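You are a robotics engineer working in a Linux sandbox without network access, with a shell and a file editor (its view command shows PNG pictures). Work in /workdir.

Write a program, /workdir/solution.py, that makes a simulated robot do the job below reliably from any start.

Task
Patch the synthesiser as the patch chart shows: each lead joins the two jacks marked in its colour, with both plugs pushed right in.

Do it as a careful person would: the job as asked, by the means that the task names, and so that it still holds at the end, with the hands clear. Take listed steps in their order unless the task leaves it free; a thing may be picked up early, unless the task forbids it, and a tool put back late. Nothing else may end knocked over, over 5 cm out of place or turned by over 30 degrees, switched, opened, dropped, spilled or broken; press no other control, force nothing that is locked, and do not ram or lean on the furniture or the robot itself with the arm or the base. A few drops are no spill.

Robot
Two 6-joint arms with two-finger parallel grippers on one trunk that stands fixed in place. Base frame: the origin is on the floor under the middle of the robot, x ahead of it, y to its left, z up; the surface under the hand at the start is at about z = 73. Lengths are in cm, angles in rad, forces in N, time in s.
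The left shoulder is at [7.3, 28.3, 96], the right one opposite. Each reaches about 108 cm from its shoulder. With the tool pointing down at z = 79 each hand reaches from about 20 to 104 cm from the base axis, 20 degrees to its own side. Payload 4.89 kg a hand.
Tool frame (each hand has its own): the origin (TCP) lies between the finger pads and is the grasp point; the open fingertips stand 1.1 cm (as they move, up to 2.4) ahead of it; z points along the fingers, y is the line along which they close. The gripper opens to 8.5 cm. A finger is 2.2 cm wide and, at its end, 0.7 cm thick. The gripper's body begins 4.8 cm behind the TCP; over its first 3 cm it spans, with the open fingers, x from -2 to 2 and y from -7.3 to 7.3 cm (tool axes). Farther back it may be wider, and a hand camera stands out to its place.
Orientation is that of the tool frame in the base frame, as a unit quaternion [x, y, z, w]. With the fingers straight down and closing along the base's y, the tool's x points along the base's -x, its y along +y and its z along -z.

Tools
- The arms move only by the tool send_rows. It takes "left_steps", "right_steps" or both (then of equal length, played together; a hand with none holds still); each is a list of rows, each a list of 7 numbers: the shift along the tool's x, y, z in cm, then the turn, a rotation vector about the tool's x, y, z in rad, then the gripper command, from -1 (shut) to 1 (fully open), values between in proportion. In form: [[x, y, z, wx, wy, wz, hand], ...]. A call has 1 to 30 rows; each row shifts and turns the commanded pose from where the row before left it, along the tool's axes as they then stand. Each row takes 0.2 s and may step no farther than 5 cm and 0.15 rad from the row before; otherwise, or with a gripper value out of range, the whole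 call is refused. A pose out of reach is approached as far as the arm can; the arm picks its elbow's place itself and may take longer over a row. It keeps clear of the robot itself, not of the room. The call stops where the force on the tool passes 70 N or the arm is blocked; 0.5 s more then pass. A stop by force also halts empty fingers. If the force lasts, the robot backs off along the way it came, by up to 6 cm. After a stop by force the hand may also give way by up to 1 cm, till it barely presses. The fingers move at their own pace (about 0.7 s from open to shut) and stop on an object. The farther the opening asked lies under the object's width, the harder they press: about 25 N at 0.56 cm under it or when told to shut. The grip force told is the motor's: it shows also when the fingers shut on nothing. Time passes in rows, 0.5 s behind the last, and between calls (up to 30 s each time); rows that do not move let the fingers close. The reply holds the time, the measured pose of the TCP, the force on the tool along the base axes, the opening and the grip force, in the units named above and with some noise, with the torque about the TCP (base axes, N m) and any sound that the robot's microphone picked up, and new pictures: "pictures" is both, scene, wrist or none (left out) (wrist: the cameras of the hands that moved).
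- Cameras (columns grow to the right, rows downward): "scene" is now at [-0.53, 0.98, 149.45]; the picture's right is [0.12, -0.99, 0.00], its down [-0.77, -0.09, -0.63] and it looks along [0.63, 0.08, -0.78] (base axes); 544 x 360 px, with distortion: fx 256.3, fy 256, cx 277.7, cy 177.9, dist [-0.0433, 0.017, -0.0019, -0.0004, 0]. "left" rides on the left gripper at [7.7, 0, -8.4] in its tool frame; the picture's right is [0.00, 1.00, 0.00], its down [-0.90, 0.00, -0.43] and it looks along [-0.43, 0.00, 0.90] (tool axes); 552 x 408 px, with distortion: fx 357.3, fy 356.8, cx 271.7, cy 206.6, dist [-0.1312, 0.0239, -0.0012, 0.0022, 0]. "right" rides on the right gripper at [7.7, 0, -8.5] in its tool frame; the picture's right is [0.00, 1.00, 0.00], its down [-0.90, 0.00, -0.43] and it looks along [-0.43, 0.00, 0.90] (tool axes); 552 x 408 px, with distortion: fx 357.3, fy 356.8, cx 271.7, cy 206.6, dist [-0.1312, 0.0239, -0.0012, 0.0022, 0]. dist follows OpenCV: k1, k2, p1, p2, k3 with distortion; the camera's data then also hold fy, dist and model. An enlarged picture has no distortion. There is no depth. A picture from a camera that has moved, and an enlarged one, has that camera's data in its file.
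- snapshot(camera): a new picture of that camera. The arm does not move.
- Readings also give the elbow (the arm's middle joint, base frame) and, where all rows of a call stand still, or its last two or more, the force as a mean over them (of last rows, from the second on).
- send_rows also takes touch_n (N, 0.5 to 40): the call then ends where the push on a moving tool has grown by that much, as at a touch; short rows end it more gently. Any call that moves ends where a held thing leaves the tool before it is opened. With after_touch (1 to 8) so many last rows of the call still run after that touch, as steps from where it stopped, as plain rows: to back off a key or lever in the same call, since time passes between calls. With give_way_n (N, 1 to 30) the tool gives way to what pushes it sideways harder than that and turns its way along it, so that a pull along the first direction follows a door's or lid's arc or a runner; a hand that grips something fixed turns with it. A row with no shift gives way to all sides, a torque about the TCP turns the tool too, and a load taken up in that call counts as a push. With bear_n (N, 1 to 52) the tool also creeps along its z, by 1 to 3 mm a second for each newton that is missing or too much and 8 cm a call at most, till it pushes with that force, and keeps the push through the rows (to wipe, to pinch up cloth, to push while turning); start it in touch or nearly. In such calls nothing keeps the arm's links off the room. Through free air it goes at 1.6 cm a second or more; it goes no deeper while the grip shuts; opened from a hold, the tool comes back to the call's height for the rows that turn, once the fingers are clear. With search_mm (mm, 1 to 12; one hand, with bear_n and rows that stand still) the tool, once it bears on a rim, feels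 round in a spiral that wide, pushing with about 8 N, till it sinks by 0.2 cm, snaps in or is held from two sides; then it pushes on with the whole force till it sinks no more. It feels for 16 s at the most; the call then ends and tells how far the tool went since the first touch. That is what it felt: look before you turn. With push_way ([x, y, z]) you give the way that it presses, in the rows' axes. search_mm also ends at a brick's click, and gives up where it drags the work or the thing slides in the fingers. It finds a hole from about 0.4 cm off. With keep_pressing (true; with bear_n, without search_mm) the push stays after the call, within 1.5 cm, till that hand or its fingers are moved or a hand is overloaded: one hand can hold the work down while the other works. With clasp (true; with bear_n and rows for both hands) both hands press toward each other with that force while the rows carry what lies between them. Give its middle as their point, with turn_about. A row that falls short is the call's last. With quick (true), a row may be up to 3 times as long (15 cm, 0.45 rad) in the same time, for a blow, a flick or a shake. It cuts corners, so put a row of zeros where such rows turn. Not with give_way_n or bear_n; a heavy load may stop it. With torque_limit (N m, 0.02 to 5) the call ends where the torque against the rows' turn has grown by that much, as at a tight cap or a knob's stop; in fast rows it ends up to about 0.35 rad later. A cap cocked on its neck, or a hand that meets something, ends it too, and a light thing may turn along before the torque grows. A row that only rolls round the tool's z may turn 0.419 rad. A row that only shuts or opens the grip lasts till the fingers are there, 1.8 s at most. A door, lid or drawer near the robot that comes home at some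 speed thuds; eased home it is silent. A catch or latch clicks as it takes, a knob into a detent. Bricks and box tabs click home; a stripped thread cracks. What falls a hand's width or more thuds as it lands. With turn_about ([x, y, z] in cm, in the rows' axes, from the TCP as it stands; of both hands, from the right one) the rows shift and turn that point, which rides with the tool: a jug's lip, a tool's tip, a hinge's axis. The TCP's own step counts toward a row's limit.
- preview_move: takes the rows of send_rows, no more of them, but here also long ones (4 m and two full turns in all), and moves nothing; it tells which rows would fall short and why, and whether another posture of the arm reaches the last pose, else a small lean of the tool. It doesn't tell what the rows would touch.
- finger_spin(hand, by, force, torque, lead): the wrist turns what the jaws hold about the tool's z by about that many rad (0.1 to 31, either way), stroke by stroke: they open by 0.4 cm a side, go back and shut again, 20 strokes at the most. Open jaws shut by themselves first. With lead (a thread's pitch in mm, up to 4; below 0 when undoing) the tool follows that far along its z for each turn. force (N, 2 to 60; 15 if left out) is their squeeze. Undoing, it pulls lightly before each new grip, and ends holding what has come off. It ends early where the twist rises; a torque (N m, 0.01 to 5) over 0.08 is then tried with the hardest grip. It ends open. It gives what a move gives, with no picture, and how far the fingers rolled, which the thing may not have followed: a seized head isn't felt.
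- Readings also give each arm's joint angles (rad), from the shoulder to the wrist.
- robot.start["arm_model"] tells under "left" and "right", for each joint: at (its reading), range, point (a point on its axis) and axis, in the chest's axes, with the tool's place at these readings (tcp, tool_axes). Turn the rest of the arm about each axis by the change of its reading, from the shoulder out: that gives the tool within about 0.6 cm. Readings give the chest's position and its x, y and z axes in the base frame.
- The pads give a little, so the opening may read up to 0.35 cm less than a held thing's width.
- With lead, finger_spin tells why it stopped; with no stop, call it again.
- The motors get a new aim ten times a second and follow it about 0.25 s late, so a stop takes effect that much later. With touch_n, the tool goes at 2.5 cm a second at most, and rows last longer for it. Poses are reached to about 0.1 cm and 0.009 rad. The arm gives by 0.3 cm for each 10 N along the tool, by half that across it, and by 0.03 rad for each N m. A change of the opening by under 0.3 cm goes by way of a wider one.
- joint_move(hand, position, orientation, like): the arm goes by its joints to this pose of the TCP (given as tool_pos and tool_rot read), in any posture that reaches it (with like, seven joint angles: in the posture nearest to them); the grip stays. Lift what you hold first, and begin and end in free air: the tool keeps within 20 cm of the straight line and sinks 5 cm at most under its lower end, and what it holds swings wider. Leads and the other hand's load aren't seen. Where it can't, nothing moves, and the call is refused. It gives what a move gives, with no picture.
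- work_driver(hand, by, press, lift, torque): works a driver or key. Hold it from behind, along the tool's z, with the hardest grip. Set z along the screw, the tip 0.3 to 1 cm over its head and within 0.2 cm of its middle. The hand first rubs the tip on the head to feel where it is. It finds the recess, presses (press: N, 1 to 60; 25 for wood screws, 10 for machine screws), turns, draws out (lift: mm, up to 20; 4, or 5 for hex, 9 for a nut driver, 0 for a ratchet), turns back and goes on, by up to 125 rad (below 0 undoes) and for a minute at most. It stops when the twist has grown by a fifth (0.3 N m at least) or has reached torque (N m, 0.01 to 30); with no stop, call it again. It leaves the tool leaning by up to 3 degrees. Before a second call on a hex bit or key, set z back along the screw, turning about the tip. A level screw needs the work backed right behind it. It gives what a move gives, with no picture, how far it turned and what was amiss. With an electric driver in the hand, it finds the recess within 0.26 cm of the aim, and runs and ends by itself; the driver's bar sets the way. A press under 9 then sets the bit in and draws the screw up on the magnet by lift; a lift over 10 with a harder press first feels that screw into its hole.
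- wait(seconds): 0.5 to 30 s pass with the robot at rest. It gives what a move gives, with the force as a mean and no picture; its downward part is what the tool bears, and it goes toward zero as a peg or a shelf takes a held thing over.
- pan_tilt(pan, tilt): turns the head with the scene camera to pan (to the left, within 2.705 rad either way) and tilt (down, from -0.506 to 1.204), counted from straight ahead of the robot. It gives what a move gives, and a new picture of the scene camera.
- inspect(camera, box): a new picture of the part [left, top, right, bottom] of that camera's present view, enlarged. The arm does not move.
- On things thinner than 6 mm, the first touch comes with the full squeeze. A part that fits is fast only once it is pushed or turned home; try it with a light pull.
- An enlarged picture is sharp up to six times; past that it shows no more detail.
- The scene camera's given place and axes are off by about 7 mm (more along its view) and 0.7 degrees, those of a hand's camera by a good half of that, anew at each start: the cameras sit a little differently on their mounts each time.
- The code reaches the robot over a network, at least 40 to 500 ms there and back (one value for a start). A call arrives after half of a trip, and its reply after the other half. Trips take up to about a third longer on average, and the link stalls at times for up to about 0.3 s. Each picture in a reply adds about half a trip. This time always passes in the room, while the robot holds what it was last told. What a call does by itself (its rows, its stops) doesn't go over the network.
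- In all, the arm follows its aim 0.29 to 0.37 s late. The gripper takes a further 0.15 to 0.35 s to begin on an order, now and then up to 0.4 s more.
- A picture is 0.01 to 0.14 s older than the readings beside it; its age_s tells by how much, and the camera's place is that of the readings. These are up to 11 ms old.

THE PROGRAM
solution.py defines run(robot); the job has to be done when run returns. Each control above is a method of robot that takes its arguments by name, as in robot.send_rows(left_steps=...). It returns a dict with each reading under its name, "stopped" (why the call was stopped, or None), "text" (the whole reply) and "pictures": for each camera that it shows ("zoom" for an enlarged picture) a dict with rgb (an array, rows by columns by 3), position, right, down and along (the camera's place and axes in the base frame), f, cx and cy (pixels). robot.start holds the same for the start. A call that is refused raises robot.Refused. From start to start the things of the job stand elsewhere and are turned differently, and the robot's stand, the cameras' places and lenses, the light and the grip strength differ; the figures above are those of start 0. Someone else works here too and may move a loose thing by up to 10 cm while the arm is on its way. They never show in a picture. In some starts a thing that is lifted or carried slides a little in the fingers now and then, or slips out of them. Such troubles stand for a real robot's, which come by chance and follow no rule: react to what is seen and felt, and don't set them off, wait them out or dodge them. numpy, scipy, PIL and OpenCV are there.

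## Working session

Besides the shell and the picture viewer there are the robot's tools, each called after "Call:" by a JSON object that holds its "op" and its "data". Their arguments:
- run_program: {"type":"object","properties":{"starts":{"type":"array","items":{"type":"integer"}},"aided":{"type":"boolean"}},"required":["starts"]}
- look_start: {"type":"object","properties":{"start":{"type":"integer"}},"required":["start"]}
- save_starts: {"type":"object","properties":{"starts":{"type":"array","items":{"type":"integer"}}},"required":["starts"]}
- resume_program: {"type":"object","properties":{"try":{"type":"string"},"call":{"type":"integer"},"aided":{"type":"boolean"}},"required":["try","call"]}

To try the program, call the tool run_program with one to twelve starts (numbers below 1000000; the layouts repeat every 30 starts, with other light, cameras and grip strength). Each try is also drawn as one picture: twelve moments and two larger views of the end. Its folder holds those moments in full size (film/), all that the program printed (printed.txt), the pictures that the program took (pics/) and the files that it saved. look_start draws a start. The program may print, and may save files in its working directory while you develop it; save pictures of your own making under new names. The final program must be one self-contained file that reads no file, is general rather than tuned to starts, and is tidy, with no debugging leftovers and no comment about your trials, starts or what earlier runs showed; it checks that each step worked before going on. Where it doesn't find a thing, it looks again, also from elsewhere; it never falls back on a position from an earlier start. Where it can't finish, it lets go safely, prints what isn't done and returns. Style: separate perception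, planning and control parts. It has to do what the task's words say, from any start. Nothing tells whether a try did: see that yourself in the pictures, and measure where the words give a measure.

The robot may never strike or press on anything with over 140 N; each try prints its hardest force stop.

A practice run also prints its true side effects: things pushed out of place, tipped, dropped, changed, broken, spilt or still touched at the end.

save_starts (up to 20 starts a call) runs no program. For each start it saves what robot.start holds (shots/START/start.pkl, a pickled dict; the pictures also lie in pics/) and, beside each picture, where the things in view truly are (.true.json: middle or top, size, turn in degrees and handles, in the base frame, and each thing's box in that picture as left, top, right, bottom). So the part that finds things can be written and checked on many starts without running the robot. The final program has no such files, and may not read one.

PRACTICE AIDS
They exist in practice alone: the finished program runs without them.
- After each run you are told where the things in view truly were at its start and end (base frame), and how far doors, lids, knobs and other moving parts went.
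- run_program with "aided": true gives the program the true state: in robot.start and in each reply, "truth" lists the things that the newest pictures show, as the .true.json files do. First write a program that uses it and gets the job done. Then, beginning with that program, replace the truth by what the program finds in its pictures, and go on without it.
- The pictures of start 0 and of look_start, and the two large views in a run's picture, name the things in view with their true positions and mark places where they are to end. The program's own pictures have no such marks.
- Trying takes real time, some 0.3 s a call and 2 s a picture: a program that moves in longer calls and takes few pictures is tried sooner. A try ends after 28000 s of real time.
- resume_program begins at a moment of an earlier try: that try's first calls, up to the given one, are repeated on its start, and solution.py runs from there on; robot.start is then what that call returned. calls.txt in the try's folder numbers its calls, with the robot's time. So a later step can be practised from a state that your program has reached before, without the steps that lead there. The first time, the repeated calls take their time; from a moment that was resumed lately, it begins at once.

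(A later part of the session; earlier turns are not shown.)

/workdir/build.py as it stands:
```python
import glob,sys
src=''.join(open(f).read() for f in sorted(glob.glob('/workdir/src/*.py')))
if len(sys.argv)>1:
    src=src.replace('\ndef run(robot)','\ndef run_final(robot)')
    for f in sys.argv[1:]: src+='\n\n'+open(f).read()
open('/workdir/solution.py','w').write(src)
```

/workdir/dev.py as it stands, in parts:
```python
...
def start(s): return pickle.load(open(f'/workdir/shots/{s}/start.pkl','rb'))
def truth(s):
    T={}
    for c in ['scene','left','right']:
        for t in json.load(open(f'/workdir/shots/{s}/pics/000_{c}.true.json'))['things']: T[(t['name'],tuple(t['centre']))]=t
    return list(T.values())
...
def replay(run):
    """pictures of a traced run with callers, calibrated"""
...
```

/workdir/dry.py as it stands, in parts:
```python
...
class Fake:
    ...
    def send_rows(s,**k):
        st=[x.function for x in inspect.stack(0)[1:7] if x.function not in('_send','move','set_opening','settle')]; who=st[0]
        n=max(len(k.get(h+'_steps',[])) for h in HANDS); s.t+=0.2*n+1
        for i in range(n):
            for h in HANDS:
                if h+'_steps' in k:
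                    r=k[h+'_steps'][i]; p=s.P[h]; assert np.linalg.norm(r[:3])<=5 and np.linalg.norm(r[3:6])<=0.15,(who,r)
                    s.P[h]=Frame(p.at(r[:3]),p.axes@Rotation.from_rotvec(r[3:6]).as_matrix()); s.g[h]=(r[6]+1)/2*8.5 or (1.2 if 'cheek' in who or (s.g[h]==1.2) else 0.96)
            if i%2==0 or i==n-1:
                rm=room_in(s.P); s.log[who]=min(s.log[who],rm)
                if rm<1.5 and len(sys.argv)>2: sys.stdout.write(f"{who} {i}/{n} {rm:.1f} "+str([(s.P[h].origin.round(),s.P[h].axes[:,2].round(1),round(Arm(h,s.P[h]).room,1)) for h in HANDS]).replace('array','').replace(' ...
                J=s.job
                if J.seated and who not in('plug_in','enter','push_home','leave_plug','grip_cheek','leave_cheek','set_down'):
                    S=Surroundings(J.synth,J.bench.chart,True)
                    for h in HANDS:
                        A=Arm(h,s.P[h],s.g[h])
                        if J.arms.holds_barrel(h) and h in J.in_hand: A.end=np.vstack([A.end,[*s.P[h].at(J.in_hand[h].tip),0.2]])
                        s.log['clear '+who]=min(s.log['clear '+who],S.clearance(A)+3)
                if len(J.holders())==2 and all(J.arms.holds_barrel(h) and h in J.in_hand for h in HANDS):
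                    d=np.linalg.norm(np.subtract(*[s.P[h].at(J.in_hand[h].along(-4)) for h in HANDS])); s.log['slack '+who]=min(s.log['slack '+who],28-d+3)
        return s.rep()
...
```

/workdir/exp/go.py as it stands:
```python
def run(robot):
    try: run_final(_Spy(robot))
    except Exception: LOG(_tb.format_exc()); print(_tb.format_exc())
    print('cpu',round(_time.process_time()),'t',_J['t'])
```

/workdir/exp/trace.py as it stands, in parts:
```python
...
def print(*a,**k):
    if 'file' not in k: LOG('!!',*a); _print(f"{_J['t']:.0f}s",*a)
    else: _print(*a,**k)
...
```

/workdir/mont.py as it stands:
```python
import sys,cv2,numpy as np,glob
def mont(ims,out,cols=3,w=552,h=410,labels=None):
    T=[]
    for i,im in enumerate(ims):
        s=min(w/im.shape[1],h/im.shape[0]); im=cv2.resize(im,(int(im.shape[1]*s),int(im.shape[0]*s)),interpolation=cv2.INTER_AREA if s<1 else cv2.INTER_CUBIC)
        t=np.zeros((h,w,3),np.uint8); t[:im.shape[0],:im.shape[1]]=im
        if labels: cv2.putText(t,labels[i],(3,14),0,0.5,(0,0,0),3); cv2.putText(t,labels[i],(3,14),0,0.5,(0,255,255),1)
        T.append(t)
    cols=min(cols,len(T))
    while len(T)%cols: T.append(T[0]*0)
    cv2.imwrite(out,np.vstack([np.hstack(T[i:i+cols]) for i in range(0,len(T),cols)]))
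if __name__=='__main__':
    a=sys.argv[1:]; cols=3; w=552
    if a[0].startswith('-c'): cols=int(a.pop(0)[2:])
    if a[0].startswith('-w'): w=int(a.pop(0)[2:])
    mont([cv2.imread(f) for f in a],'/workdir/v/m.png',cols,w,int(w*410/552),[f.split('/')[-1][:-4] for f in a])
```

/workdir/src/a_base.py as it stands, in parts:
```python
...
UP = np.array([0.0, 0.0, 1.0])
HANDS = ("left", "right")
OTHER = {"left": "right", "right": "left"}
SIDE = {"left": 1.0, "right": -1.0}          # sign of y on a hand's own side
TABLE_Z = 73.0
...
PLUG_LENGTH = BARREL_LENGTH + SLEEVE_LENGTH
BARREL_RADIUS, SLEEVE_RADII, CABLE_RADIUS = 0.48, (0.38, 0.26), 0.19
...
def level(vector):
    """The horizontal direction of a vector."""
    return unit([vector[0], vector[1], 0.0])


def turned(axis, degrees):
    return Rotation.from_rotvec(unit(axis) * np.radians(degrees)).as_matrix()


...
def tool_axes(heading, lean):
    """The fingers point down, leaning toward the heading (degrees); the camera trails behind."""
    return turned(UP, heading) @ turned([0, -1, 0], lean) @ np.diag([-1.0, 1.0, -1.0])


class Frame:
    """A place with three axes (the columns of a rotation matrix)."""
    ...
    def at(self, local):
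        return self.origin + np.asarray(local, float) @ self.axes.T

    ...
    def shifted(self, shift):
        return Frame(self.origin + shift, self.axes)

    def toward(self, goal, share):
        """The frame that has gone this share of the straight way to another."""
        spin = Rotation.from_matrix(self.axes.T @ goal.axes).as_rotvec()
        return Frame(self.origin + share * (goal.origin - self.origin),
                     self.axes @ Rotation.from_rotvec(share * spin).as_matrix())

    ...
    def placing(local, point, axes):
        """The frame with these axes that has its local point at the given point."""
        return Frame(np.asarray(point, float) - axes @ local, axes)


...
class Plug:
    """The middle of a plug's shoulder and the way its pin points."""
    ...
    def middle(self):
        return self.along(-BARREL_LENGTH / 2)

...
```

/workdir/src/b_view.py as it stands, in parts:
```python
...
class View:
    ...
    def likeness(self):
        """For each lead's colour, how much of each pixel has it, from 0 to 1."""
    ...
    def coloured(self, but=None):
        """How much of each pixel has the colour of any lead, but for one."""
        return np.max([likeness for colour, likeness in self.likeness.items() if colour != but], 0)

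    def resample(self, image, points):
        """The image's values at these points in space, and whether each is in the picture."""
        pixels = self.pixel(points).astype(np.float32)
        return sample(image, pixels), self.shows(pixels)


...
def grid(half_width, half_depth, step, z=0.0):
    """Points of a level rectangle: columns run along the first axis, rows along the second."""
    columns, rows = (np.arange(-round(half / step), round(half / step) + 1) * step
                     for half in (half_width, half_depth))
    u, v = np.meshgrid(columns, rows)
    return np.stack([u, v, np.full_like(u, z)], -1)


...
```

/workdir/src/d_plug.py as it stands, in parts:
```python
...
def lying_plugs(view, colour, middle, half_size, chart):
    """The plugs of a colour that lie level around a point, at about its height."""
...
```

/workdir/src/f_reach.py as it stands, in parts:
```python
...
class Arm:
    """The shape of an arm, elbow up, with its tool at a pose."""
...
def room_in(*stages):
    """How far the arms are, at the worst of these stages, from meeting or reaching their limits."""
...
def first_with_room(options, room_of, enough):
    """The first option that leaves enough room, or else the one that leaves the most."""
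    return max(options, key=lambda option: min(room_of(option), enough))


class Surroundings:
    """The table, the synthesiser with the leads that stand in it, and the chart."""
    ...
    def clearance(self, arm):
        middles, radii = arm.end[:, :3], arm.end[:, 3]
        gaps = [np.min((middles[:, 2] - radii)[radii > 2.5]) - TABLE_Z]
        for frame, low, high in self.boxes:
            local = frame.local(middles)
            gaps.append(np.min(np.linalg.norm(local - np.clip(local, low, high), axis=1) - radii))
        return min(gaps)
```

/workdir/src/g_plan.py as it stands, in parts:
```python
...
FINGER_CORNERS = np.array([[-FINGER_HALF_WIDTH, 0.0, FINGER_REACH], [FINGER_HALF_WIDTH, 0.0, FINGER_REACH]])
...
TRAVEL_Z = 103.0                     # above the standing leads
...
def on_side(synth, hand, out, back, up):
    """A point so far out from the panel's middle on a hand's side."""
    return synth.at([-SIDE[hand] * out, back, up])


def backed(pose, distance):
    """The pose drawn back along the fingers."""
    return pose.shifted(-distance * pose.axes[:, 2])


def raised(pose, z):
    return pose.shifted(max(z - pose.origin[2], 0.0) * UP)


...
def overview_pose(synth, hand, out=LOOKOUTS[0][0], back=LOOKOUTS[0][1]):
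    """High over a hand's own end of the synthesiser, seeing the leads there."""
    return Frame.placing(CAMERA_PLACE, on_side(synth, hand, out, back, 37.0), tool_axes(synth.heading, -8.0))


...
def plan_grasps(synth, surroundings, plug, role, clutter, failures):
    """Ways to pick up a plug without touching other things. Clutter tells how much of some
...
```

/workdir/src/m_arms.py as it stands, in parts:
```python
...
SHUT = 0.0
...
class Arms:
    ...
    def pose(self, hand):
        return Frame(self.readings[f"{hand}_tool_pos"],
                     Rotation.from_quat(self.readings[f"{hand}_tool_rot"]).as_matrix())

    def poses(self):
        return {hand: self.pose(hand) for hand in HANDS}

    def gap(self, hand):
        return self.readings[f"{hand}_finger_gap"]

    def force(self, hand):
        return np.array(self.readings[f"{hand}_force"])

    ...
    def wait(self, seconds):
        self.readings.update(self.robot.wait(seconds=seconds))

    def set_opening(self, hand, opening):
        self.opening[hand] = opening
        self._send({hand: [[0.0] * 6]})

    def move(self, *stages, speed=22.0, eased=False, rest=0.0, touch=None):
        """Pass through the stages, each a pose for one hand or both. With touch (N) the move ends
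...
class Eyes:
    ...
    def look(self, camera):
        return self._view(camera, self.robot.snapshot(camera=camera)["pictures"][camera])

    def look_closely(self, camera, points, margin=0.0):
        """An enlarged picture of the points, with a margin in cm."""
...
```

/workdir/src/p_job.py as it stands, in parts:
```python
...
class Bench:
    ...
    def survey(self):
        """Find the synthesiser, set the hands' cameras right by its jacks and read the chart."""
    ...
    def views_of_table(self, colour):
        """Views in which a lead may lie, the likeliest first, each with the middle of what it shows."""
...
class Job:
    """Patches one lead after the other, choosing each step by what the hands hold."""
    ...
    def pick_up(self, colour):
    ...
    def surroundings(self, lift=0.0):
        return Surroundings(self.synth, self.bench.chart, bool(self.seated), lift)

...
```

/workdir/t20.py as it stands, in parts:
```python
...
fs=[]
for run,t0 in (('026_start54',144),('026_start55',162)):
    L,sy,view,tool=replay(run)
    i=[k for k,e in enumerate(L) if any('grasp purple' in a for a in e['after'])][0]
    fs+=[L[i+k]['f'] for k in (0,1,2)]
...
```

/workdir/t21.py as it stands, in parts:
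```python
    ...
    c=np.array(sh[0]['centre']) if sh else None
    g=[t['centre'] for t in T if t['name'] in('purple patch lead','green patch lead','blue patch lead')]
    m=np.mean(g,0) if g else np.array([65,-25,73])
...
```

View /workdir/v/m.png

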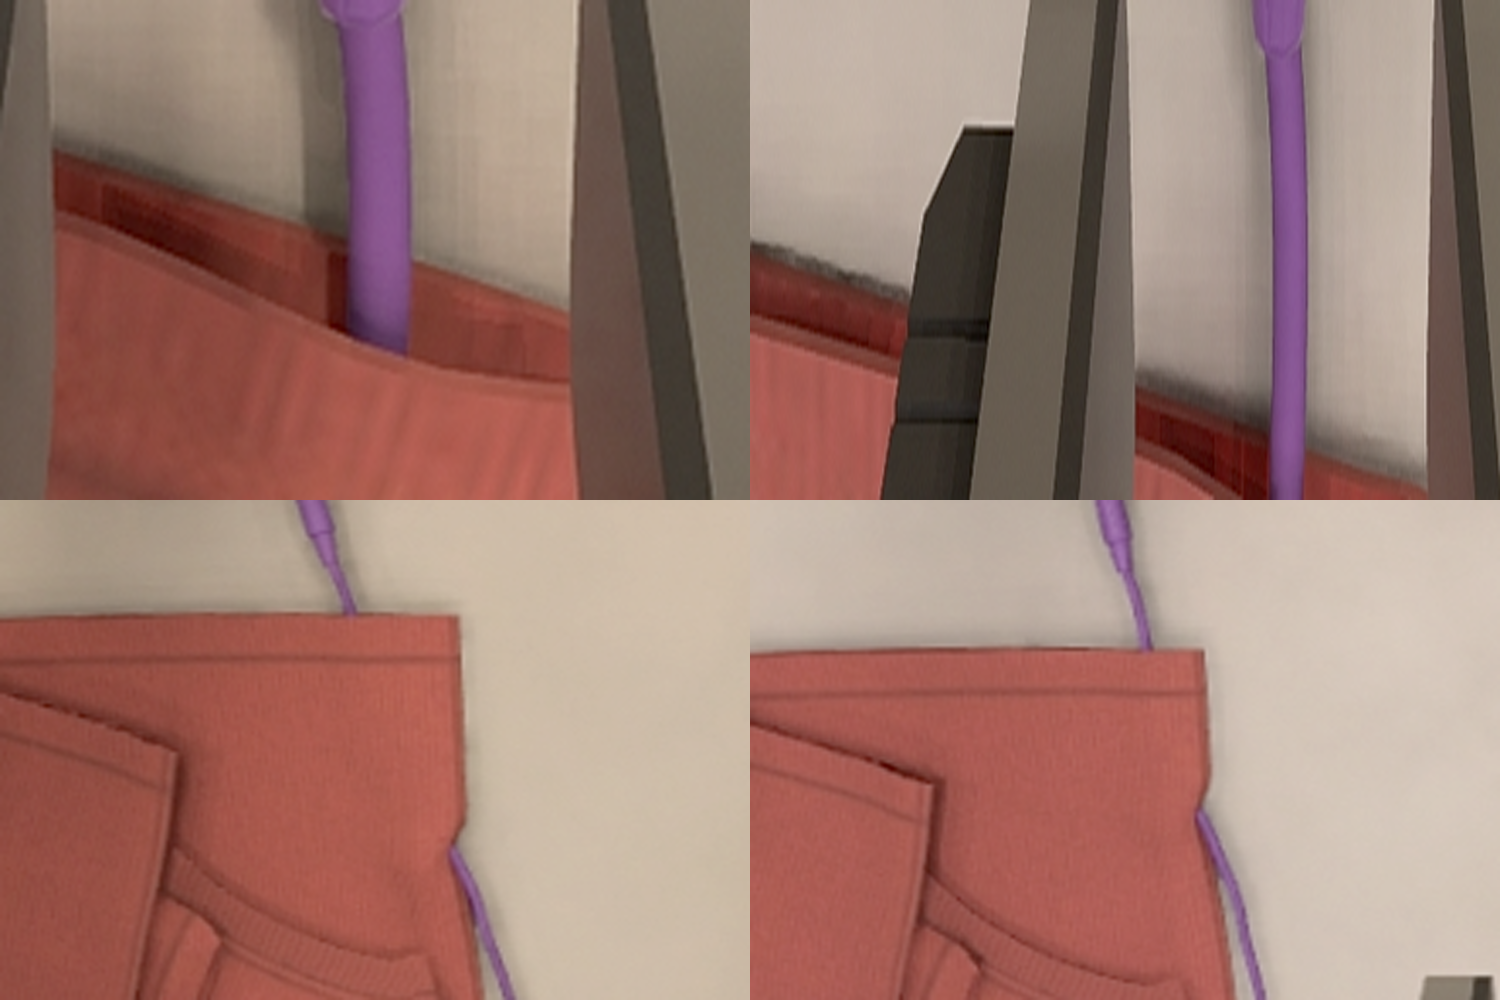

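```bash
cd /workdir; cat ed.py; cat >> src/d_plug.py <<'E'


def cloth_over(view, colour, middle, half_size):
    """If a lead's cable goes out of sight in a cloth: the point of that cloth, clear of the cable,
    by which to hold it. Else None."""
    step = 0.15
    area = middle + grid(*half_size, step)
    lead = np.multiply(*view.resample(view.likeness[colour], area)) > 0.4
    cloth = cv2.morphologyEx((np.multiply(*view.resample(view.coloured(but=colour), area)) > 0.5).astype(np.uint8),
                             cv2.MORPH_OPEN, np.ones((19, 19), np.uint8))
    inside, outside = (step * cv2.distanceTransform(part, cv2.DIST_L2, 5) for part in (cloth, 1 - cloth))
    count, pieces = cv2.connectedComponents(cv2.dilate(lead.astype(np.uint8), np.ones((9, 9), np.uint8)))
    entries = []
    for piece in (lead & (pieces == number) for number in range(1, count)):
        points = area[piece]
        along = points @ np.linalg.svd(points - points.mean(0), full_matrices=False)[2][0]
        for end in (np.argmin(along), np.argmax(along)) if np.ptp(along) > PLUG_LENGTH else ():
            width = np.sum(np.linalg.norm(points - points[end], axis=1) < 1.0) * step ** 2
            if outside[piece][end] < 0.6 and width < CABLE_RADIUS + BARREL_RADIUS:
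                entries.append(points[end])
    if not entries:
        return None
    cable = np.vstack([np.linspace(entries[0], entries[-1], 20), area[lead][::20]])
    points = area[inside > 2.0][::7]
    points = points[np.linalg.norm(points[:, None] - cable, axis=-1).min(1) > 3.5]
    print(entries)
    return min(points, key=lambda point: np.linalg.norm(point - np.mean(entries, 0)), default=None)
E
cat > t22.py <<'E'
from dev import *
for run in ('026_start54','026_start55'):
    L,sy,view,tool=replay(run)
    i=[k for k,e in enumerate(L) if any('grasp purple' in a for a in e['after'])][0]
    v=view(L[i]); mid=np.r_[on_side(sy,'right',21,2,0)[:2],73.48]
    P=cloth_over(v,'purple',mid,(36,32)); print(run,sy.origin,P)
    T=[t for t in truth(int(run[-2:])%30) if t['name']=='purple patch plug']; print([t['centre'] for t in T])
    lead=[t for t in truth(int(run[-2:])%30) if t['name']=='purple patch lead'][0]
    chart=Frame(sy.at([0,42.3,11.45]),sy.axes@turned([1,0,0],60)); S=Surroundings(sy,chart,True)
    for t in T:
        ax=level(np.array(t['centre'])-lead['centre']); p=Plug(np.r_[t['centre'][:2],73.48]+1.1*ax,ax)
        for h in HANDS:
            G=[g for g in plan_grasps(sy,S,p,(h,None,0),lambda x:0,[]) if g.opening==2.4][::3]
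            R=[]
            for g in G:
                for hd,ln in itertools.product(range(-120,121,30),(0,20,35,50)):
                    q=Frame.placing(FINGER_CORNERS[1],np.r_[P[:2],73],tool_axes(hd,ln))
                    r=min(room_in({h:g.pose,OTHER[h]:q},{h:g.pose,OTHER[h]:backed(q,10)}),S.clearance(Arm(OTHER[h],q))+2)
                    R.append((round(min(r,4)-0.02*ln-0.3*g.cost,1),round(r,1),hd,ln,g.pose.axes[:,2].round(2).tolist()))
            print(' ',t['centre'],h,len(G),str(sorted(R)[::-1][:3]).replace('np.float64',''))
E
OMP_NUM_THREADS=1 python3 t22.py
```

```text
class Ed:
    def __init__(s,f): s.p='/workdir/src/'+f; s.s=open(s.p).read()
    def R(s,a,b):
        assert s.s.count(a)==1,(s.s.count(a),a); s.s=s.s.replace(a,b); return s
    def B(s,a,b,new):
        i=s.s.index(a); j=s.s.index(b,i) if b else len(s.s); s.s=s.s[:i]+new+s.s[j:]; return s
    def __enter__(s): return s
    def __exit__(s,*e):
        if e[0] is None: open(s.p,'w').write(s.s)
[array([ 46.47, -34.96,  73.48]), array([ 55.02, -31.81,  73.48])]
026_start54 [56.91  2.95 77.99] [ 51.87 -36.76  73.48]
[[42.5, -36.1, 73.5], [73.5, -25.3, 73.5]]
  [42.5, -36.1, 73.5] left 9 [((3.6), (3.7), 60, 0, [0.59, 0.04, -0.81]), ((3.6), (3.6), 90, 0, [0.59, 0.04, -0.81]), ((3.5), (3.6), 30, 0, [0.59, 0.04, -0.81])]
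  [42.5, -36.1, 73.5] right 12 [((3.5), (4.2), -120, 20, [0.19, 0.24, -0.95]), ((3.5), (3.6), -120, 20, [0.25, 0.08, -0.97]), ((2.8), (3.3), -120, 20, [0.3, -0.08, -0.95])]
  [73.5, -25.3, 73.5] left 0 []
  [73.5, -25.3, 73.5] right 15 [(3.7, (4.4), -30, 20, [-0.06, 0.16, -0.98]), (3.7, (4.2), -120, 20, [-0.3, 0.07, -0.95]), ((3.4), (3.6), -30, 35, [0.24, 0.09, -0.97])]
[array([ 56.4 , -38.07,  73.48]), array([ 62.4 , -36.57,  73.48])]
026_start55 [64.08 -1.78 77.98] [ 60.3  -40.77  73.48]
[[51.5, -39.2, 73.5], [83.4, -31.6, 73.5]]
  [51.5, -39.2, 73.5] left 2 [((3.7), (4.2), -30, 0, [0.59, -0.01, -0.81]), ((3.7), (4.0), -60, 0, [0.59, -0.01, -0.81]), ((3.7), (3.9), 30, 0, [0.59, -0.01, -0.81])]
  [51.5, -39.2, 73.5] right 16 [((0.2), (0.2), -60, 20, [0.41, 0.09, -0.91]), ((-0.2), (0.2), -60, 20, [0.38, 0.25, -0.89]), ((-0.3), (0.2), -60, 20, [0.45, -0.06, -0.89])]
  [83.4, -31.6, 73.5] left 0 []
  [83.4, -31.6, 73.5] right 13 [((2.9), (3.0), -30, 35, [0.25, 0.06, -0.97]), ((2.4), (3.0), -30, 35, [0.37, 0.26, -0.89]), ((2.4), (3.0), -30, 35, [0.29, -0.1, -0.95])]
```

```bash
cd /workdir; python3 - <<'E'
import json
F={24:'shots/24',25:'shots/25',54:'runs/026_start54',55:'runs/026_start55'}
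ids={s:[round(json.load(open(f'{d}/pics/000_{c}.json'))[k],1) for c in('left','scene') for k in('f','cx')] for s,d in F.items()}
print(ids)
open('exp/cloth.py','w').write('''
IDS=%r
def run_final(robot):
    T0=_time.time()
    me=[robot.start['pictures'][c][k] for c in('left','scene') for k in('f','cx')]
    s=min(IDS,key=lambda s:np.abs(np.subtract(IDS[s],me)).sum())
    rear=s in(24,55); pinch=s in(25,55); print('variant',s,'rear',rear,'pinch',pinch)
    J=Job(robot); A=J.arms; B=J.bench; B.survey(); c='purple'; sy=J.synth
    plugs=[]; P=None
    for view,mid in B.views_of_table(c):
        if P is None: P=cloth_over(view,c,mid,(36,32))
        plugs=[p for p in lying_plugs(view,c,mid,(36,32),B.chart) if (p.middle[0]>P[0])==rear]
        if plugs: break
    h='right' if rear else 'left'; o=OTHER[h]; S=J.surroundings(); R=[]
    for g in [g for g in plan_grasps(sy,S,plugs[0],(h,None,0),lambda x:0,[]) if g.opening==2.4][::3]:
        for hd,ln in itertools.product(range(-90,91,30),(0,20,35)):
            q=Frame.placing(FINGER_CORNERS[1]*[ln>0,1,1],np.r_[P[:2],73],tool_axes(hd,ln))
            r=min(room_in({h:g.pose,o:q},{h:g.pose,o:backed(q,10)}),S.clearance(Arm(o,q))+2)
            R.append((min(r,4)-0.02*ln-0.3*g.cost,r,g,q,hd,ln))
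    _,r,g,q,hd,ln=max(R,key=lambda x:x[0]); print('room',r,hd,ln,g.pose.axes[:,2])
    J.choose_grasp=lambda c:g
    if not rear:
        global plan_approach
        plan_approach=lambda sy,g:{h:raised(backed(g.pose,14),100),o:Frame([P[0]+5,P[1]-12,103],q.axes)}
    J.pick_up(c); g=J.grasp
    A.move({h:g.pose.shifted(0.5*UP)})
    def note(w): print(f"{w} sim {_J['t']:.0f} real {_time.time()-T0:.0f} pick {A.pose(h).origin} F{A.force(h)} g{A.gap(h)} press {A.pose(o).origin} F{A.force(o)} g{A.gap(o)}")
    def shot():
        J.eyes.look(o); J.eyes.look_closely('scene',[P+5*UP],14)
    A.opening[o]=3.0
    A.move({o:raised(backed(q,8),100)},{o:backed(q,8)},{o:q.shifted(1.5*UP)},speed=15); note('over')
    A.move({o:q.shifted(-0.7*UP)},speed=1.3,touch=5.0 if pinch else 12.0)
    if pinch: A.set_opening(o,SHUT)
    note('pressed'); shot()
    out=g.plug.middle-P; d=np.linalg.norm(out[:2])+8
    st=A.pose(h); goal=st.shifted(8*level(g.plug.axis)+np.sqrt(43**2-d*d)*UP); print('goal room',room_in({h:goal,o:q}))
    for k in range(1,9):
        try: t=A.move({h:st.toward(goal,k/8)},speed=2.5,touch=12.0)
        except Trouble as e: print(e); t=True
        note(f'pull {k} {t}'); shot()
        if t or np.linalg.norm(A.force(h))>15 or _time.time()-T0>900: break
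    A.set_opening(o,3.0); A.move({o:backed(q,10)},speed=10); note('released'); shot()
    for k in range(3):
        if _time.time()-T0<1000: A.wait(2.0); note('wait')
''' % ids)
E
python3 build.py exp/trace.py exp/cloth.py exp/go.py; python3 -c "import solution"
```

```text
{24: [357.3, 271.7, 240.0, 277.7], 25: [357.3, 271.7, 254.7, 277.7], 54: [357.3, 271.7, 224.6, 277.7], 55: [357.3, 271.7, 246.6, 277.7]}
```

Call:
{"op": "run_program", "data": {"starts": [24,54,25,55], "aided": true}}

```text
start 24: the program ran to its end; ended at 37 s after 22 calls; force stops 0; side effects: patch purple b is still touched; picture: runs/028_start24/film.png
truly, at the start (base frame, cm): red patch lead middle [71.7, 29.4, 73.2]; red patch plug middle [55.3, 29.9, 73.5], turned 92.0 degrees; red patch plug middle [88.1, 29.0, 73.5], turned -100.0 degrees; yellow patch lead middle [62.2, 24.0, 73.2]; yellow patch plug middle [46.3, 28.1, 73.5], turned -108.0 degrees; yellow patch plug middle [78.1, 20.0, 73.5], turned 77.0 degrees; blue patch lead middle [58.2, -15.2, 73.2]; blue patch plug middle [41.9, -16.4, 73.5], turned 97.0 degrees; blue patch plug middle [74.6, -14.1, 73.5], turned -134.0 degrees; green patch lead middle [67.3, -18.4, 73.2]; green patch plug middle [50.9, -19.8, 73.5], turned 96.0 degrees; green patch plug middle [83.6, -17.0, 73.5], turned -88.0 degrees; purple patch lead middle [58.1, -31.0, 73.4]; purple patch plug middle [42.5, -36.1, 73.5], turned 90.0 degrees; purple patch plug middle [73.5, -25.3, 73.5], turned -72.0 degrees; synthesiser oscillator knob middle [61.3, 14.1, 78.7], turned to 0.0 degrees (shut 0.0, open 280.0)
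truly, at the end (base frame, cm): red patch lead middle [71.7, 29.4, 73.2]; yellow patch lead middle [62.2, 24.0, 73.2]; yellow patch plug middle [78.1, 20.0, 73.5], turned 77.0 degrees; blue patch lead middle [58.2, -15.2, 73.2]; blue patch plug middle [41.9, -16.4, 73.5], turned 97.0 degrees; blue patch plug middle [74.6, -14.1, 73.5], turned -134.0 degrees; green patch lead middle [67.3, -18.4, 73.2]; green patch plug middle [50.9, -19.8, 73.5], turned 96.0 degrees; green patch plug middle [83.6, -17.0, 73.5], turned -88.0 degrees; purple patch lead middle [58.2, -30.9, 73.4]; purple patch plug middle [42.6, -36.1, 73.5], turned 88.0 degrees; purple patch plug middle [73.5, -25.3, 73.8], turned -85.0 degrees; synthesiser amplifier knob middle [61.6, -9.6, 78.7], turned to 0.0 degrees (shut 0.0, open 280.0); red t-shirt middle [63.9, -44.6, 74.1]; synthesiser modulator knob middle [61.6, -5.0, 78.7], turned to 140.0 degrees (shut 0.0, open 280.0); synthesiser envelope knob middle [61.5, -0.4, 78.7], turned to 0.0 degrees (shut 0.0, open 280.0)
truly, parts that move: synthesiser oscillator knob turns from 0 (shut) to 280 (open) degrees: 0 at the start, 0 to 0 on the way, 0 at the end; synthesiser amplifier knob turns from 0 (shut) to 280 (open) degrees: 0 at the start, 0 to 0 on the way, 0 at the end; synthesiser modulator knob turns from 0 (shut) to 280 (open) degrees: 140 at the start, 140 to 140 on the way, 140 at the end; synthesiser envelope knob turns from 0 (shut) to 280 (open) degrees: 0 at the start, 0 to 0 on the way, 0 at the end
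0s variant 24 rear True pinch False
19s [array([ 46.51, -34.79,  73.48]), array([ 55.06, -31.64,  73.48])]
19s room 4.613523817503293 -60 20 [ 0.  0. -1.]
37s Traceback (most recent call last):
  File "solution.py", line 1942, in run
    try: run_final(_Spy(robot))
         ~~~~~~~~~^^^^^^^^^^^^^
  File "solution.py", line 1925, in run_final
    A.move({o:raised(backed(q,8),100)},{o:backed(q,8)},{o:q.shifted(1.5*UP)},speed=15); note('over')
    ~~~~~~^^^^^^^^^^^^^^^^^^^^^^^^^^^^^^^^^^^^^^^^^^^^^^^^^^^^^^^^^^^^^^^^^^^^^^^^^^^^
  File "solution.py", line 1184, in move
    raise Trouble(f"the {hand} hand fell short of its goal")
<run_path>.Trouble: the left hand fell short of its goal

37s cpu 4 t 37.0

start 54: the program ran to its end; ended at 22 s after 16 calls; force stops 0; side effects: none; picture: runs/028_start54/film.png
truly, at the start (base frame, cm): red patch lead middle [71.7, 29.4, 73.2]; red patch plug middle [55.3, 29.8, 73.5], turned 92.0 degrees; red patch plug middle [88.1, 29.0, 73.5], turned -100.0 degrees; yellow patch lead middle [62.2, 24.0, 73.2]; yellow patch plug middle [46.3, 28.1, 73.5], turned -108.0 degrees; yellow patch plug middle [78.1, 20.0, 73.5], turned 77.0 degrees; blue patch lead middle [58.2, -15.3, 73.2]; blue patch plug middle [41.9, -16.5, 73.5], turned 97.0 degrees; blue patch plug middle [74.6, -14.1, 73.5], turned -134.0 degrees; green patch lead middle [67.3, -18.4, 73.2]; green patch plug middle [50.9, -19.9, 73.5], turned 96.0 degrees; green patch plug middle [83.6, -17.0, 73.5], turned -88.0 degrees; purple patch lead middle [58.1, -31.0, 73.4]; purple patch plug middle [42.5, -36.2, 73.5], turned 90.0 degrees; purple patch plug middle [73.5, -25.3, 73.5], turned -72.0 degrees; synthesiser oscillator knob middle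 [61.3, 14.1, 78.7], turned to 0.0 degrees (shut 0.0, open 280.0)
truly, at the end (base frame, cm): red patch plug middle [88.1, 29.0, 73.5], turned -100.0 degrees; yellow patch lead middle [62.2, 24.0, 73.2]; yellow patch plug middle [46.3, 28.1, 73.5], turned -108.0 degrees; yellow patch plug middle [78.1, 20.0, 73.5], turned 77.0 degrees; blue patch lead middle [58.2, -15.3, 73.2]; blue patch plug middle [41.9, -16.5, 73.5], turned 97.0 degrees; blue patch plug middle [74.6, -14.1, 73.5], turned -134.0 degrees; green patch lead middle [67.3, -18.4, 73.2]; green patch plug middle [50.9, -19.9, 73.5], turned 96.0 degrees; green patch plug middle [83.6, -17.0, 73.5], turned -88.0 degrees; purple patch lead middle [58.1, -31.0, 73.4]; purple patch plug middle [42.5, -36.2, 73.5], turned 90.0 degrees; purple patch plug middle [73.5, -25.3, 73.5], turned -72.0 degrees; red t-shirt middle [63.9, -44.7, 74.1]; synthesiser amplifier knob middle [61.6, -9.6, 78.7], turned to 0.0 degrees (shut 0.0, open 280.0); synthesiser modulator knob middle [61.6, -5.0, 78.7], turned to 140.0 degrees (shut 0.0, open 280.0)
truly, parts that move: synthesiser oscillator knob turns from 0 (shut) to 280 (open) degrees: 0 at the start, 0 to 0 on the way, 0 at the end; synthesiser amplifier knob turns from 0 (shut) to 280 (open) degrees: 0 at the start, 0 to 0 on the way, 0 at the end; synthesiser modulator knob turns from 0 (shut) to 280 (open) degrees: 140 at the start, 140 to 140 on the way, 140 at the end
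0s variant 54 rear False pinch False
16s [array([ 46.46, -34.94,  73.48]), array([ 55.01, -31.79,  73.48])]
16s room 3.397889762506816 -90 0 [ 0.59  0.01 -0.81]
22s Traceback (most recent call last):
  File "solution.py", line 1942, in run
    try: run_final(_Spy(robot))
         ~~~~~~~~~^^^^^^^^^^^^^
  File "solution.py", line 1919, in run_final
    J.pick_up(c); g=J.grasp
    ~~~~~~~~~^^^
  File "solution.py", line 1867, in w
    r=f(s,*a,**k)
  File "solution.py", line 1502, in pick_up
    self.arms.move(plan_approach(self.synth, grasp), *({hand: backed(grasp.pose, d)} for d in (14.0, 5.0)))
    ~~~~~~~~~~~~~~^^^^^^^^^^^^^^^^^^^^^^^^^^^^^^^^^^^^^^^^^^^^^^^^^^^^^^^^^^^^^^^^^^^^^^^^^^^^^^^^^^^^^^^^^
  File "solution.py", line 1184, in move
    raise Trouble(f"the {hand} hand fell short of its goal")
<run_path>.Trouble: the left hand fell short of its goal

22s cpu 3 t 22.0

start 25: the program ran to its end; ended at 22 s after 16 calls; force stops 0; side effects: none; picture: runs/028_start25/film.png
truly, at the start (base frame, cm): red patch lead middle [75.0, 24.2, 73.2]; red patch plug middle [58.7, 23.8, 73.5], turned 95.0 degrees; red patch plug middle [91.4, 24.6, 73.5], turned -97.0 degrees; yellow patch lead middle [68.3, 8.8, 73.2]; yellow patch plug middle [52.1, 6.2, 73.5], turned -83.0 degrees; yellow patch plug middle [84.5, 11.4, 73.5], turned 101.0 degrees; blue patch lead middle [70.7, -19.6, 73.2]; blue patch plug middle [54.7, -23.1, 73.5], turned 105.0 degrees; blue patch plug middle [86.7, -16.2, 73.5], turned -169.0 degrees; green patch lead middle [69.6, -27.1, 73.2]; green patch plug middle [53.2, -26.9, 73.5], turned 90.0 degrees; green patch plug middle [86.0, -27.5, 73.5], turned -94.0 degrees; purple patch lead middle [67.5, -35.6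, 73.3]; purple patch plug middle [51.5, -39.2, 73.5], turned 85.0 degrees; purple patch plug middle [83.4, -31.6, 73.5], turned -79.0 degrees; synthesiser oscillator knob middle [68.5, 9.2, 78.7], turned to 0.0 degrees (shut 0.0, open 280.0)
truly, at the end (base frame, cm): red patch lead middle [75.0, 24.2, 73.2]; yellow patch lead middle [68.3, 8.8, 73.2]; yellow patch plug middle [52.1, 6.2, 73.5], turned -83.0 degrees; yellow patch plug middle [84.5, 11.4, 73.5], turned 101.0 degrees; blue patch lead middle [70.7, -19.6, 73.2]; blue patch plug middle [54.7, -23.1, 73.5], turned 105.0 degrees; blue patch plug middle [86.7, -16.2, 73.5], turned -169.0 degrees; green patch lead middle [69.6, -27.1, 73.2]; green patch plug middle [53.2, -26.9, 73.5], turned 90.0 degrees; green patch plug middle [86.0, -27.5, 73.5], turned -94.0 degrees; purple patch lead middle [67.5, -35.6, 73.3]; purple patch plug middle [51.5, -39.2, 73.5], turned 85.0 degrees; purple patch plug middle [83.4, -31.6, 73.5], turned -79.0 degrees; red t-shirt middle [73.9, -49.7, 74.1]; synthesiser amplifier knob middle [68.7, -14.5, 78.7], turned to 0.0 degrees (shut 0.0, open 280.0); synthesiser modulator knob middle [68.6, -9.9, 78.7], turned to 140.0 degrees (shut 0.0, open 280.0)
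truly, parts that move: synthesiser oscillator knob turns from 0 (shut) to 280 (open) degrees: 0 at the start, 0 to 0 on the way, 0 at the end; synthesiser amplifier knob turns from 0 (shut) to 280 (open) degrees: 0 at the start, 0 to 0 on the way, 0 at the end; synthesiser modulator knob turns from 0 (shut) to 280 (open) degrees: 140 at the start, 140 to 140 on the way, 140 at the end
0s variant 25 rear False pinch True
17s [array([ 56.46, -38.31,  73.48]), array([ 62.46, -36.66,  73.48])]
17s room 4.309610712890674 90 20 [ 0.59 -0.05 -0.81]
22s Traceback (most recent call last):
  File "solution.py", line 1942, in run
    try: run_final(_Spy(robot))
         ~~~~~~~~~^^^^^^^^^^^^^
  File "solution.py", line 1919, in run_final
    J.pick_up(c); g=J.grasp
    ~~~~~~~~~^^^
  File "solution.py", line 1867, in w
    r=f(s,*a,**k)
  File "solution.py", line 1502, in pick_up
    self.arms.move(plan_approach(self.synth, grasp), *({hand: backed(grasp.pose, d)} for d in (14.0, 5.0)))
    ~~~~~~~~~~~~~~^^^^^^^^^^^^^^^^^^^^^^^^^^^^^^^^^^^^^^^^^^^^^^^^^^^^^^^^^^^^^^^^^^^^^^^^^^^^^^^^^^^^^^^^^
  File "solution.py", line 1181, in move
    raise Trouble(f"the move stopped: {stopped}")
<run_path>.Trouble: the move stopped: stopped in row 15 (left hand): the arm was blocked (arm near the other arm); the commanded pose is now the measured one

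22s cpu 3 t 21.7

start 55: the program ran to its end; ended at 32 s after 22 calls; force stops 0; side effects: patch purple b is still touched; picture: runs/028_start55/film.png
truly, at the start (base frame, cm): red patch lead middle [75.0, 24.3, 73.2]; red patch plug middle [58.6, 23.8, 73.5], turned 95.0 degrees; red patch plug middle [91.4, 24.7, 73.5], turned -97.0 degrees; yellow patch lead middle [68.3, 8.8, 73.2]; yellow patch plug middle [52.1, 6.2, 73.5], turned -83.0 degrees; yellow patch plug middle [84.5, 11.5, 73.5], turned 101.0 degrees; blue patch lead middle [70.7, -19.6, 73.2]; blue patch plug middle [54.7, -23.0, 73.5], turned 105.0 degrees; blue patch plug middle [86.8, -16.1, 73.5], turned -169.0 degrees; green patch lead middle [69.6, -27.1, 73.2]; green patch plug middle [53.2, -26.9, 73.5], turned 90.0 degrees; green patch plug middle [86.0, -27.5, 73.5], turned -94.0 degrees; purple patch lead middle [67.5, -35.6, 73.3]; purple patch plug middle [51.5, -39.2, 73.5], turned 85.0 degrees; purple patch plug middle [83.4, -31.6, 73.5], turned -79.0 degrees; synthesiser oscillator knob middle [68.5, 9.2, 78.7], turned to 0.0 degrees (shut 0.0, open 280.0)
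truly, at the end (base frame, cm): yellow patch lead middle [68.3, 8.8, 73.2]; yellow patch plug middle [52.1, 6.2, 73.5], turned -83.0 degrees; yellow patch plug middle [84.5, 11.5, 73.5], turned 101.0 degrees; blue patch lead middle [70.7, -19.6, 73.2]; blue patch plug middle [54.7, -23.0, 73.5], turned 105.0 degrees; blue patch plug middle [86.8, -16.1, 73.5], turned -169.0 degrees; green patch lead middle [69.6, -27.1, 73.2]; green patch plug middle [53.2, -26.9, 73.5], turned 90.0 degrees; green patch plug middle [86.0, -27.5, 73.5], turned -94.0 degrees; purple patch lead middle [67.4, -35.6, 73.4]; purple patch plug middle [51.4, -39.2, 73.5], turned 87.0 degrees; purple patch plug middle [83.2, -31.6, 73.9], turned -75.0 degrees; red t-shirt middle [73.9, -49.6, 74.1]; synthesiser amplifier knob middle [68.7, -14.5, 78.7], turned to 0.0 degrees (shut 0.0, open 280.0); synthesiser modulator knob middle [68.7, -9.9, 78.7], turned to 140.0 degrees (shut 0.0, open 280.0); synthesiser envelope knob middle [68.6, -5.3, 78.7], turned to 0.0 degrees (shut 0.0, open 280.0)
truly, parts that move: synthesiser oscillator knob turns from 0 (shut) to 280 (open) degrees: 0 at the start, 0 to 0 on the way, 0 at the end; synthesiser amplifier knob turns from 0 (shut) to 280 (open) degrees: 0 at the start, 0 to 0 on the way, 0 at the end; synthesiser modulator knob turns from 0 (shut) to 280 (open) degrees: 140 at the start, 140 to 140 on the way, 140 at the end; synthesiser envelope knob turns from 0 (shut) to 280 (open) degrees: 0 at the start, 0 to 0 on the way, 0 at the end
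0s variant 55 rear True pinch True
16s [array([ 56.27, -37.96,  73.48]), array([ 62.42, -36.61,  73.48])]
16s room 4.202195200618647 -60 35 [ 0.  0. -1.]
32s Traceback (most recent call last):
  File "solution.py", line 1942, in run
    try: run_final(_Spy(robot))
         ~~~~~~~~~^^^^^^^^^^^^^
  File "solution.py", line 1925, in run_final
    A.move({o:raised(backed(q,8),100)},{o:backed(q,8)},{o:q.shifted(1.5*UP)},speed=15); note('over')
    ~~~~~~^^^^^^^^^^^^^^^^^^^^^^^^^^^^^^^^^^^^^^^^^^^^^^^^^^^^^^^^^^^^^^^^^^^^^^^^^^^^
  File "solution.py", line 1184, in move
    raise Trouble(f"the {hand} hand fell short of its goal")
<run_path>.Trouble: the left hand fell short of its goal

32s cpu 4 t 31.6
```

```bash
cd /workdir; for s in 24 54 25 55; do echo == $s; grep -B3 -A1 TEXT runs/028_start$s/trace.txt | cut -c1-330 | tail -6; tail -16 runs/028_start$s/trace.txt | grep '^\[' | head -2| cut -c1-250; done; python3 mont.py -c2 -w640 $(for s in 24 54 25 55; do ls runs/028_start$s/film/* | tail -1; done); cat exp/prev2.py | head -40
```

```text
== 24
[ 20   30.9]    pick_up 1 R [73.22, -25.31, 75.52] F[-0.3, -0.2, -0.5] g1.0 
[ 21   32.2]    run_final 1 R [73.3, -25.33, 75.8] F[0.5, 0.5, 0.0] g1.0 
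[ 22   37.0]    run_final 29 L [50.38, -28.36, 100.79] F[-0.6, -0.7, 1.0] g2.99 
[ 22   37.0]      TEXT left hand out of reach, approached as far as the arm can: row 19 (row 19: the arm would meet the other arm; short by 3.0 cm and 0.052 rad)
[ 22   37.0] Traceback (most recent call last):
[ 22   37.0] !! Traceback (most recent call last):
[ 22   37.0] !! cpu 4 t 37.0
== 54
[ 15   16.2] !! room 3.397889762506816 -90 0 [ 0.59  0.01 -0.81]
[ 15   16.2] > pick_up purple
[ 16   22.0]    pick_up 21 L [35.51, -30.28, 100.8] F[-0.3, 0.3, -0.1] g2.43 R [56.52, -46.65, 103.24] F[0.1, 0.3, -0.2] g2.43 
[ 16   22.0]      TEXT left hand out of reach, approached as far as the arm can: row 14 (row 14: the arm would meet the other arm; short by 1.8 cm and 0.017 rad)
[ 16   22.0] Traceback (most recent call last):
[ 16   22.0] !! cpu 3 t 22.0
== 25
[ 15   17.1] !! room 4.309610712890674 90 20 [ 0.59 -0.05 -0.81]
[ 15   17.1] > pick_up purple
[ 16   21.7]    pick_up 20 L [44.09, -32.91, 100.65] F[0.1, -0.8, 0.4] g2.45 R [63.82, -50.52, 103.31] F[0.2, -1.0, -1.0] g2.42 stopped in row 15 (left hand): the arm was blocked (arm near the other arm)
[ 16   21.7]      TEXT left hand out of reach, approached as far as the arm can: row 14 (row 14: the arm would meet the other arm; short by 2.3 cm and 0.035 rad)
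[ 16   21.7]      TEXT right hand out of reach, approached as far as the arm can: row 14 (row 14: the arm would meet the other arm; short by 1.2 cm and 0.07 rad)
[ 16   21.7] Traceback (most recent call last):
[ 16   21.7] !! cpu 3 t 21.7
== 55
[ 20   25.9]    pick_up 1 R [83.26, -31.54, 75.43] F[-0.5, -0.7, -0.3] g0.99 
[ 21   27.0]    run_final 1 R [83.13, -31.63, 75.85] F[-0.1, 0.9, 1.1] g0.99 
[ 22   31.6]    run_final 28 L [57.76, -34.42, 100.15] F[0.1, -0.1, 0.0] g2.92 
[ 22   31.6]      TEXT left hand out of reach, approached as far as the arm can: row 19 (row 19: the arm would meet the other arm; short by 2.1 cm and 0.052 rad)
[ 22   31.6] Traceback (most recent call last):
[ 22   31.6] !! Traceback (most recent call last):
[ 22   31.6] !! cpu 4 t 31.6
import pickle
def run(robot):
    A=Arms(robot); rng=np.random.default_rng(int(abs(robot.start['left_tool_pos'][0])*100))
    A.move({'left':Frame([62,25,100],tool_axes(-10,20)),'right':Frame([62,-25,100],tool_axes(10,20))})
    D=[]
    def prev(goals):
        rows={h+'_steps':[[*map(float,r),1.0] for r in rows_between(A.pose(h),g,[0,1.0])] for h,g in goals.items()}
        try: t=robot.preview_move(**rows)['text']
        except robot.Refused as e: t='REFUSED '+str(e)
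        D.append(({h:(A.pose(h).origin,A.pose(h).axes) for h in HANDS},{h:(g.origin,g.axes) for h,g in goals.items()},t))
    U=rng.uniform
    for i in range(250):
        y=U(-25,25)
        prev({'left':Frame([U(42,75),y+U(-5,18),U(78,118)],tool_axes(U(-95,20),U(0,48))),'right':Frame([U(42,75),y-U(-5,18),U(78,118)],tool_axes(-U(-95,20),U(0,48)))})
    A.move({'left':Frame([55,15,95],tool_axes(-20,25)),'right':Frame([52,-55,112],tool_axes(0,0))})
    for i in range(300):
        prev({'left':Frame([U(26,50),U(-25,48),U(76,118)],tool_axes(U(-100,40),U(5,52)))})
    pickle.dump(D,open('D.pkl','wb'))
```

View /workdir/v/m.png

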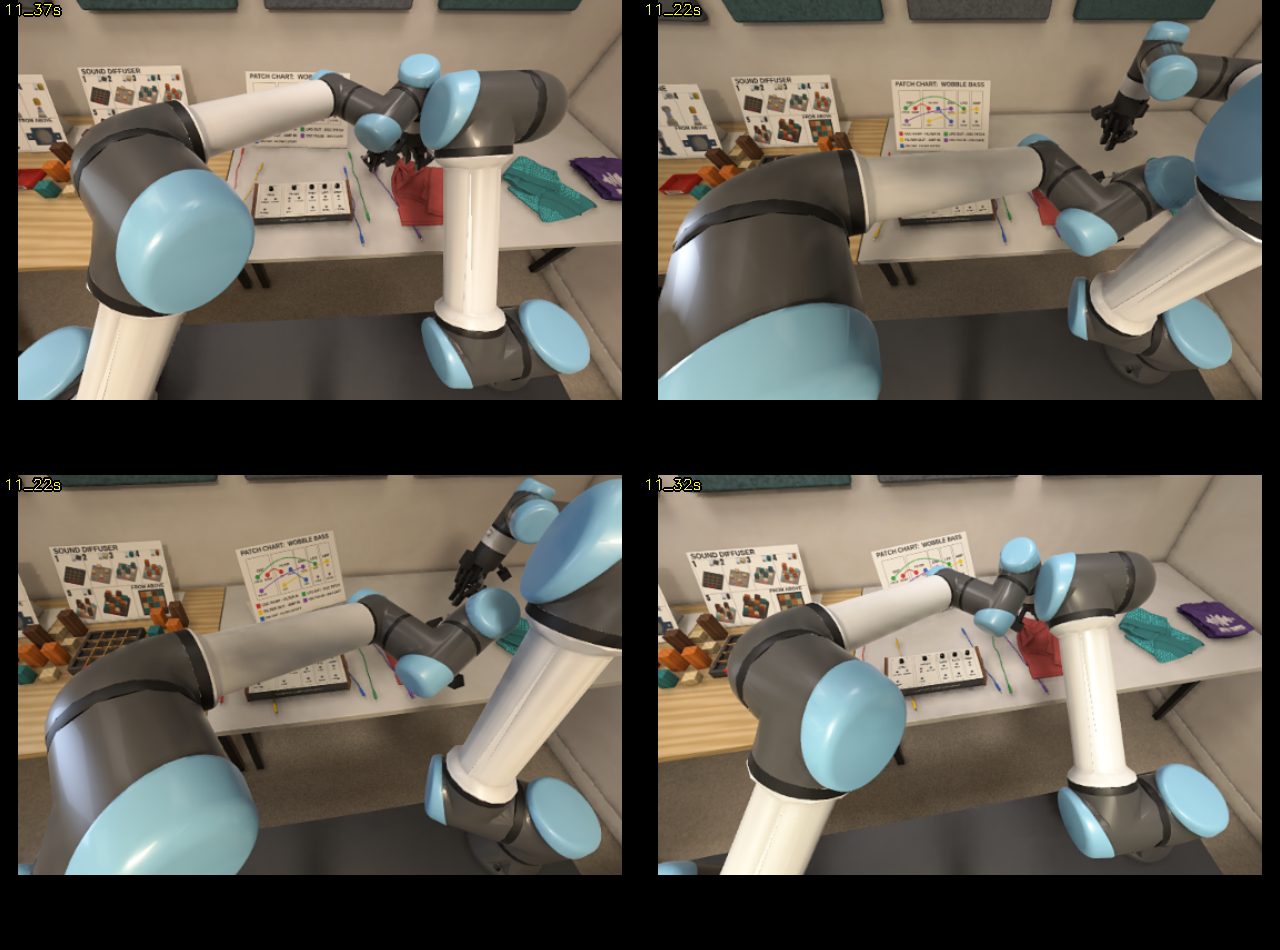

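```bash
cd /workdir; cat >> src/g_plan.py <<'E'


def plan_holding_down(surroundings, poses, hand, point):
    """Poses by which a hand comes to press on a cloth, under the other's arm if need be; None if it cannot."""
    def way(turn, lean, rise, aside):
        pressing = Frame.placing(FINGER_CORNERS[1], [*point[:2], TABLE_Z], tool_axes(-SIDE[hand] * turn, lean))
        near = pressing.shifted([0.0, SIDE[hand] * aside, rise])
        return [raised(near.shifted([0.0, SIDE[hand] * 15.0, 0.0]), TRAVEL_Z - 6.0), near, pressing.shifted(5.0 * UP), pressing]

    def room(way):
        passed = [start.toward(goal, share) for start, goal in zip([poses[hand], *way], way) for share in (0.33, 0.67, 1.0)]
        return min(min(room_in({**poses, hand: pose}), surroundings.clearance(Arm(hand, pose)) + 2.0) for pose in passed)

    options = list(itertools.product((60, 30, 90), (20, 35, 50), (10.0, 16.0), (4.0, 10.0)))
    best = first_with_room(options, lambda option: room(way(*option)), 4.0)
    print(best, room(way(*best)))
    return way(*best)
E
cat > t22.py <<'E'
from dev import *
for run in ('026_start54','026_start55'):
    L,sy,view,tool=replay(run)
    i=[k for k,e in enumerate(L) if any('grasp purple' in a for a in e['after'])][0]
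    v=view(L[i]); mid=np.r_[on_side(sy,'right',21,2,0)[:2],73.48]
    P=cloth_over(v,'purple',mid,(36,32)); print(run,sy.origin,P)
    T=[t for t in truth(int(run[-2:])%30) if t['name']=='purple patch plug']; print([t['centre'] for t in T])
    lead=[t for t in truth(int(run[-2:])%30) if t['name']=='purple patch lead'][0]
    chart=Frame(sy.at([0,42.3,11.45]),sy.axes@turned([1,0,0],60)); S=Surroundings(sy,chart,True)
    for t in T:
        ax=level(np.array(t['centre'])-lead['centre']); p=Plug(np.r_[t['centre'][:2],73.48]+1.1*ax,ax)
        h='right'
        G=sorted([g for g in plan_grasps(sy,S,p,(h,None,0),lambda x:0,[]) if g.opening==2.4][::3],key=lambda g:g.cost)
        for g in G[:3]:
            print(t['centre'],g.pose.axes[:,2],end=' '); t0=time.time()
            plan_holding_down(S,{h:g.pose,'left':overview_pose(sy,'left')},'left',P); 
print(time.time()-t0)
E
OMP_NUM_THREADS=1 python3 t22.py
```

```text
[array([ 46.47, -34.96,  73.48]), array([ 55.02, -31.81,  73.48])]
026_start54 [56.91  2.95 77.99] [ 51.87 -36.76  73.48]
[[42.5, -36.1, 73.5], [73.5, -25.3, 73.5]]
[42.5, -36.1, 73.5] [ 0.  0. -1.] (60, 50, 10.0, 10.0) -0.9606913927752703
[42.5, -36.1, 73.5] [-0.25 -0.08 -0.97] (90, 50, 10.0, 4.0) -2.0
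[42.5, -36.1, 73.5] [-0.48 -0.16 -0.87] (30, 50, 10.0, 10.0) -3.461299851628861
[73.5, -25.3, 73.5] [ 0.  0. -1.] (30, 35, 10.0, 4.0) 4.080924207224221
[73.5, -25.3, 73.5] [ 0.24  0.09 -0.97] (30, 35, 10.0, 10.0) 1.6176851902189275
[73.5, -25.3, 73.5] [-0.24 -0.09 -0.97] (30, 35, 10.0, 10.0) 3.948006087712127
[array([ 56.4 , -38.07,  73.48]), array([ 62.4 , -36.57,  73.48])]
026_start55 [64.08 -1.78 77.98] [ 60.3  -40.77  73.48]
[[51.5, -39.2, 73.5], [83.4, -31.6, 73.5]]
[51.5, -39.2, 73.5] [ 0.  0. -1.] (90, 35, 10.0, 4.0) -1.8465746132061724
[51.5, -39.2, 73.5] [ 0.25  0.06 -0.97] (60, 20, 10.0, 10.0) 0.07098610453687115
[51.5, -39.2, 73.5] [-0.25 -0.06 -0.97] (90, 50, 10.0, 4.0) -2.0
[83.4, -31.6, 73.5] [ 0.  0. -1.] (30, 35, 10.0, 10.0) 3.0202170280370586
[83.4, -31.6, 73.5] [ 0.25  0.06 -0.97] (30, 35, 10.0, 10.0) 2.8504630479720037
[83.4, -31.6, 73.5] [ 0.41  0.1  -0.91] (30, 50, 10.0, 10.0) 1.0183522405136927
0.606311559677124
```

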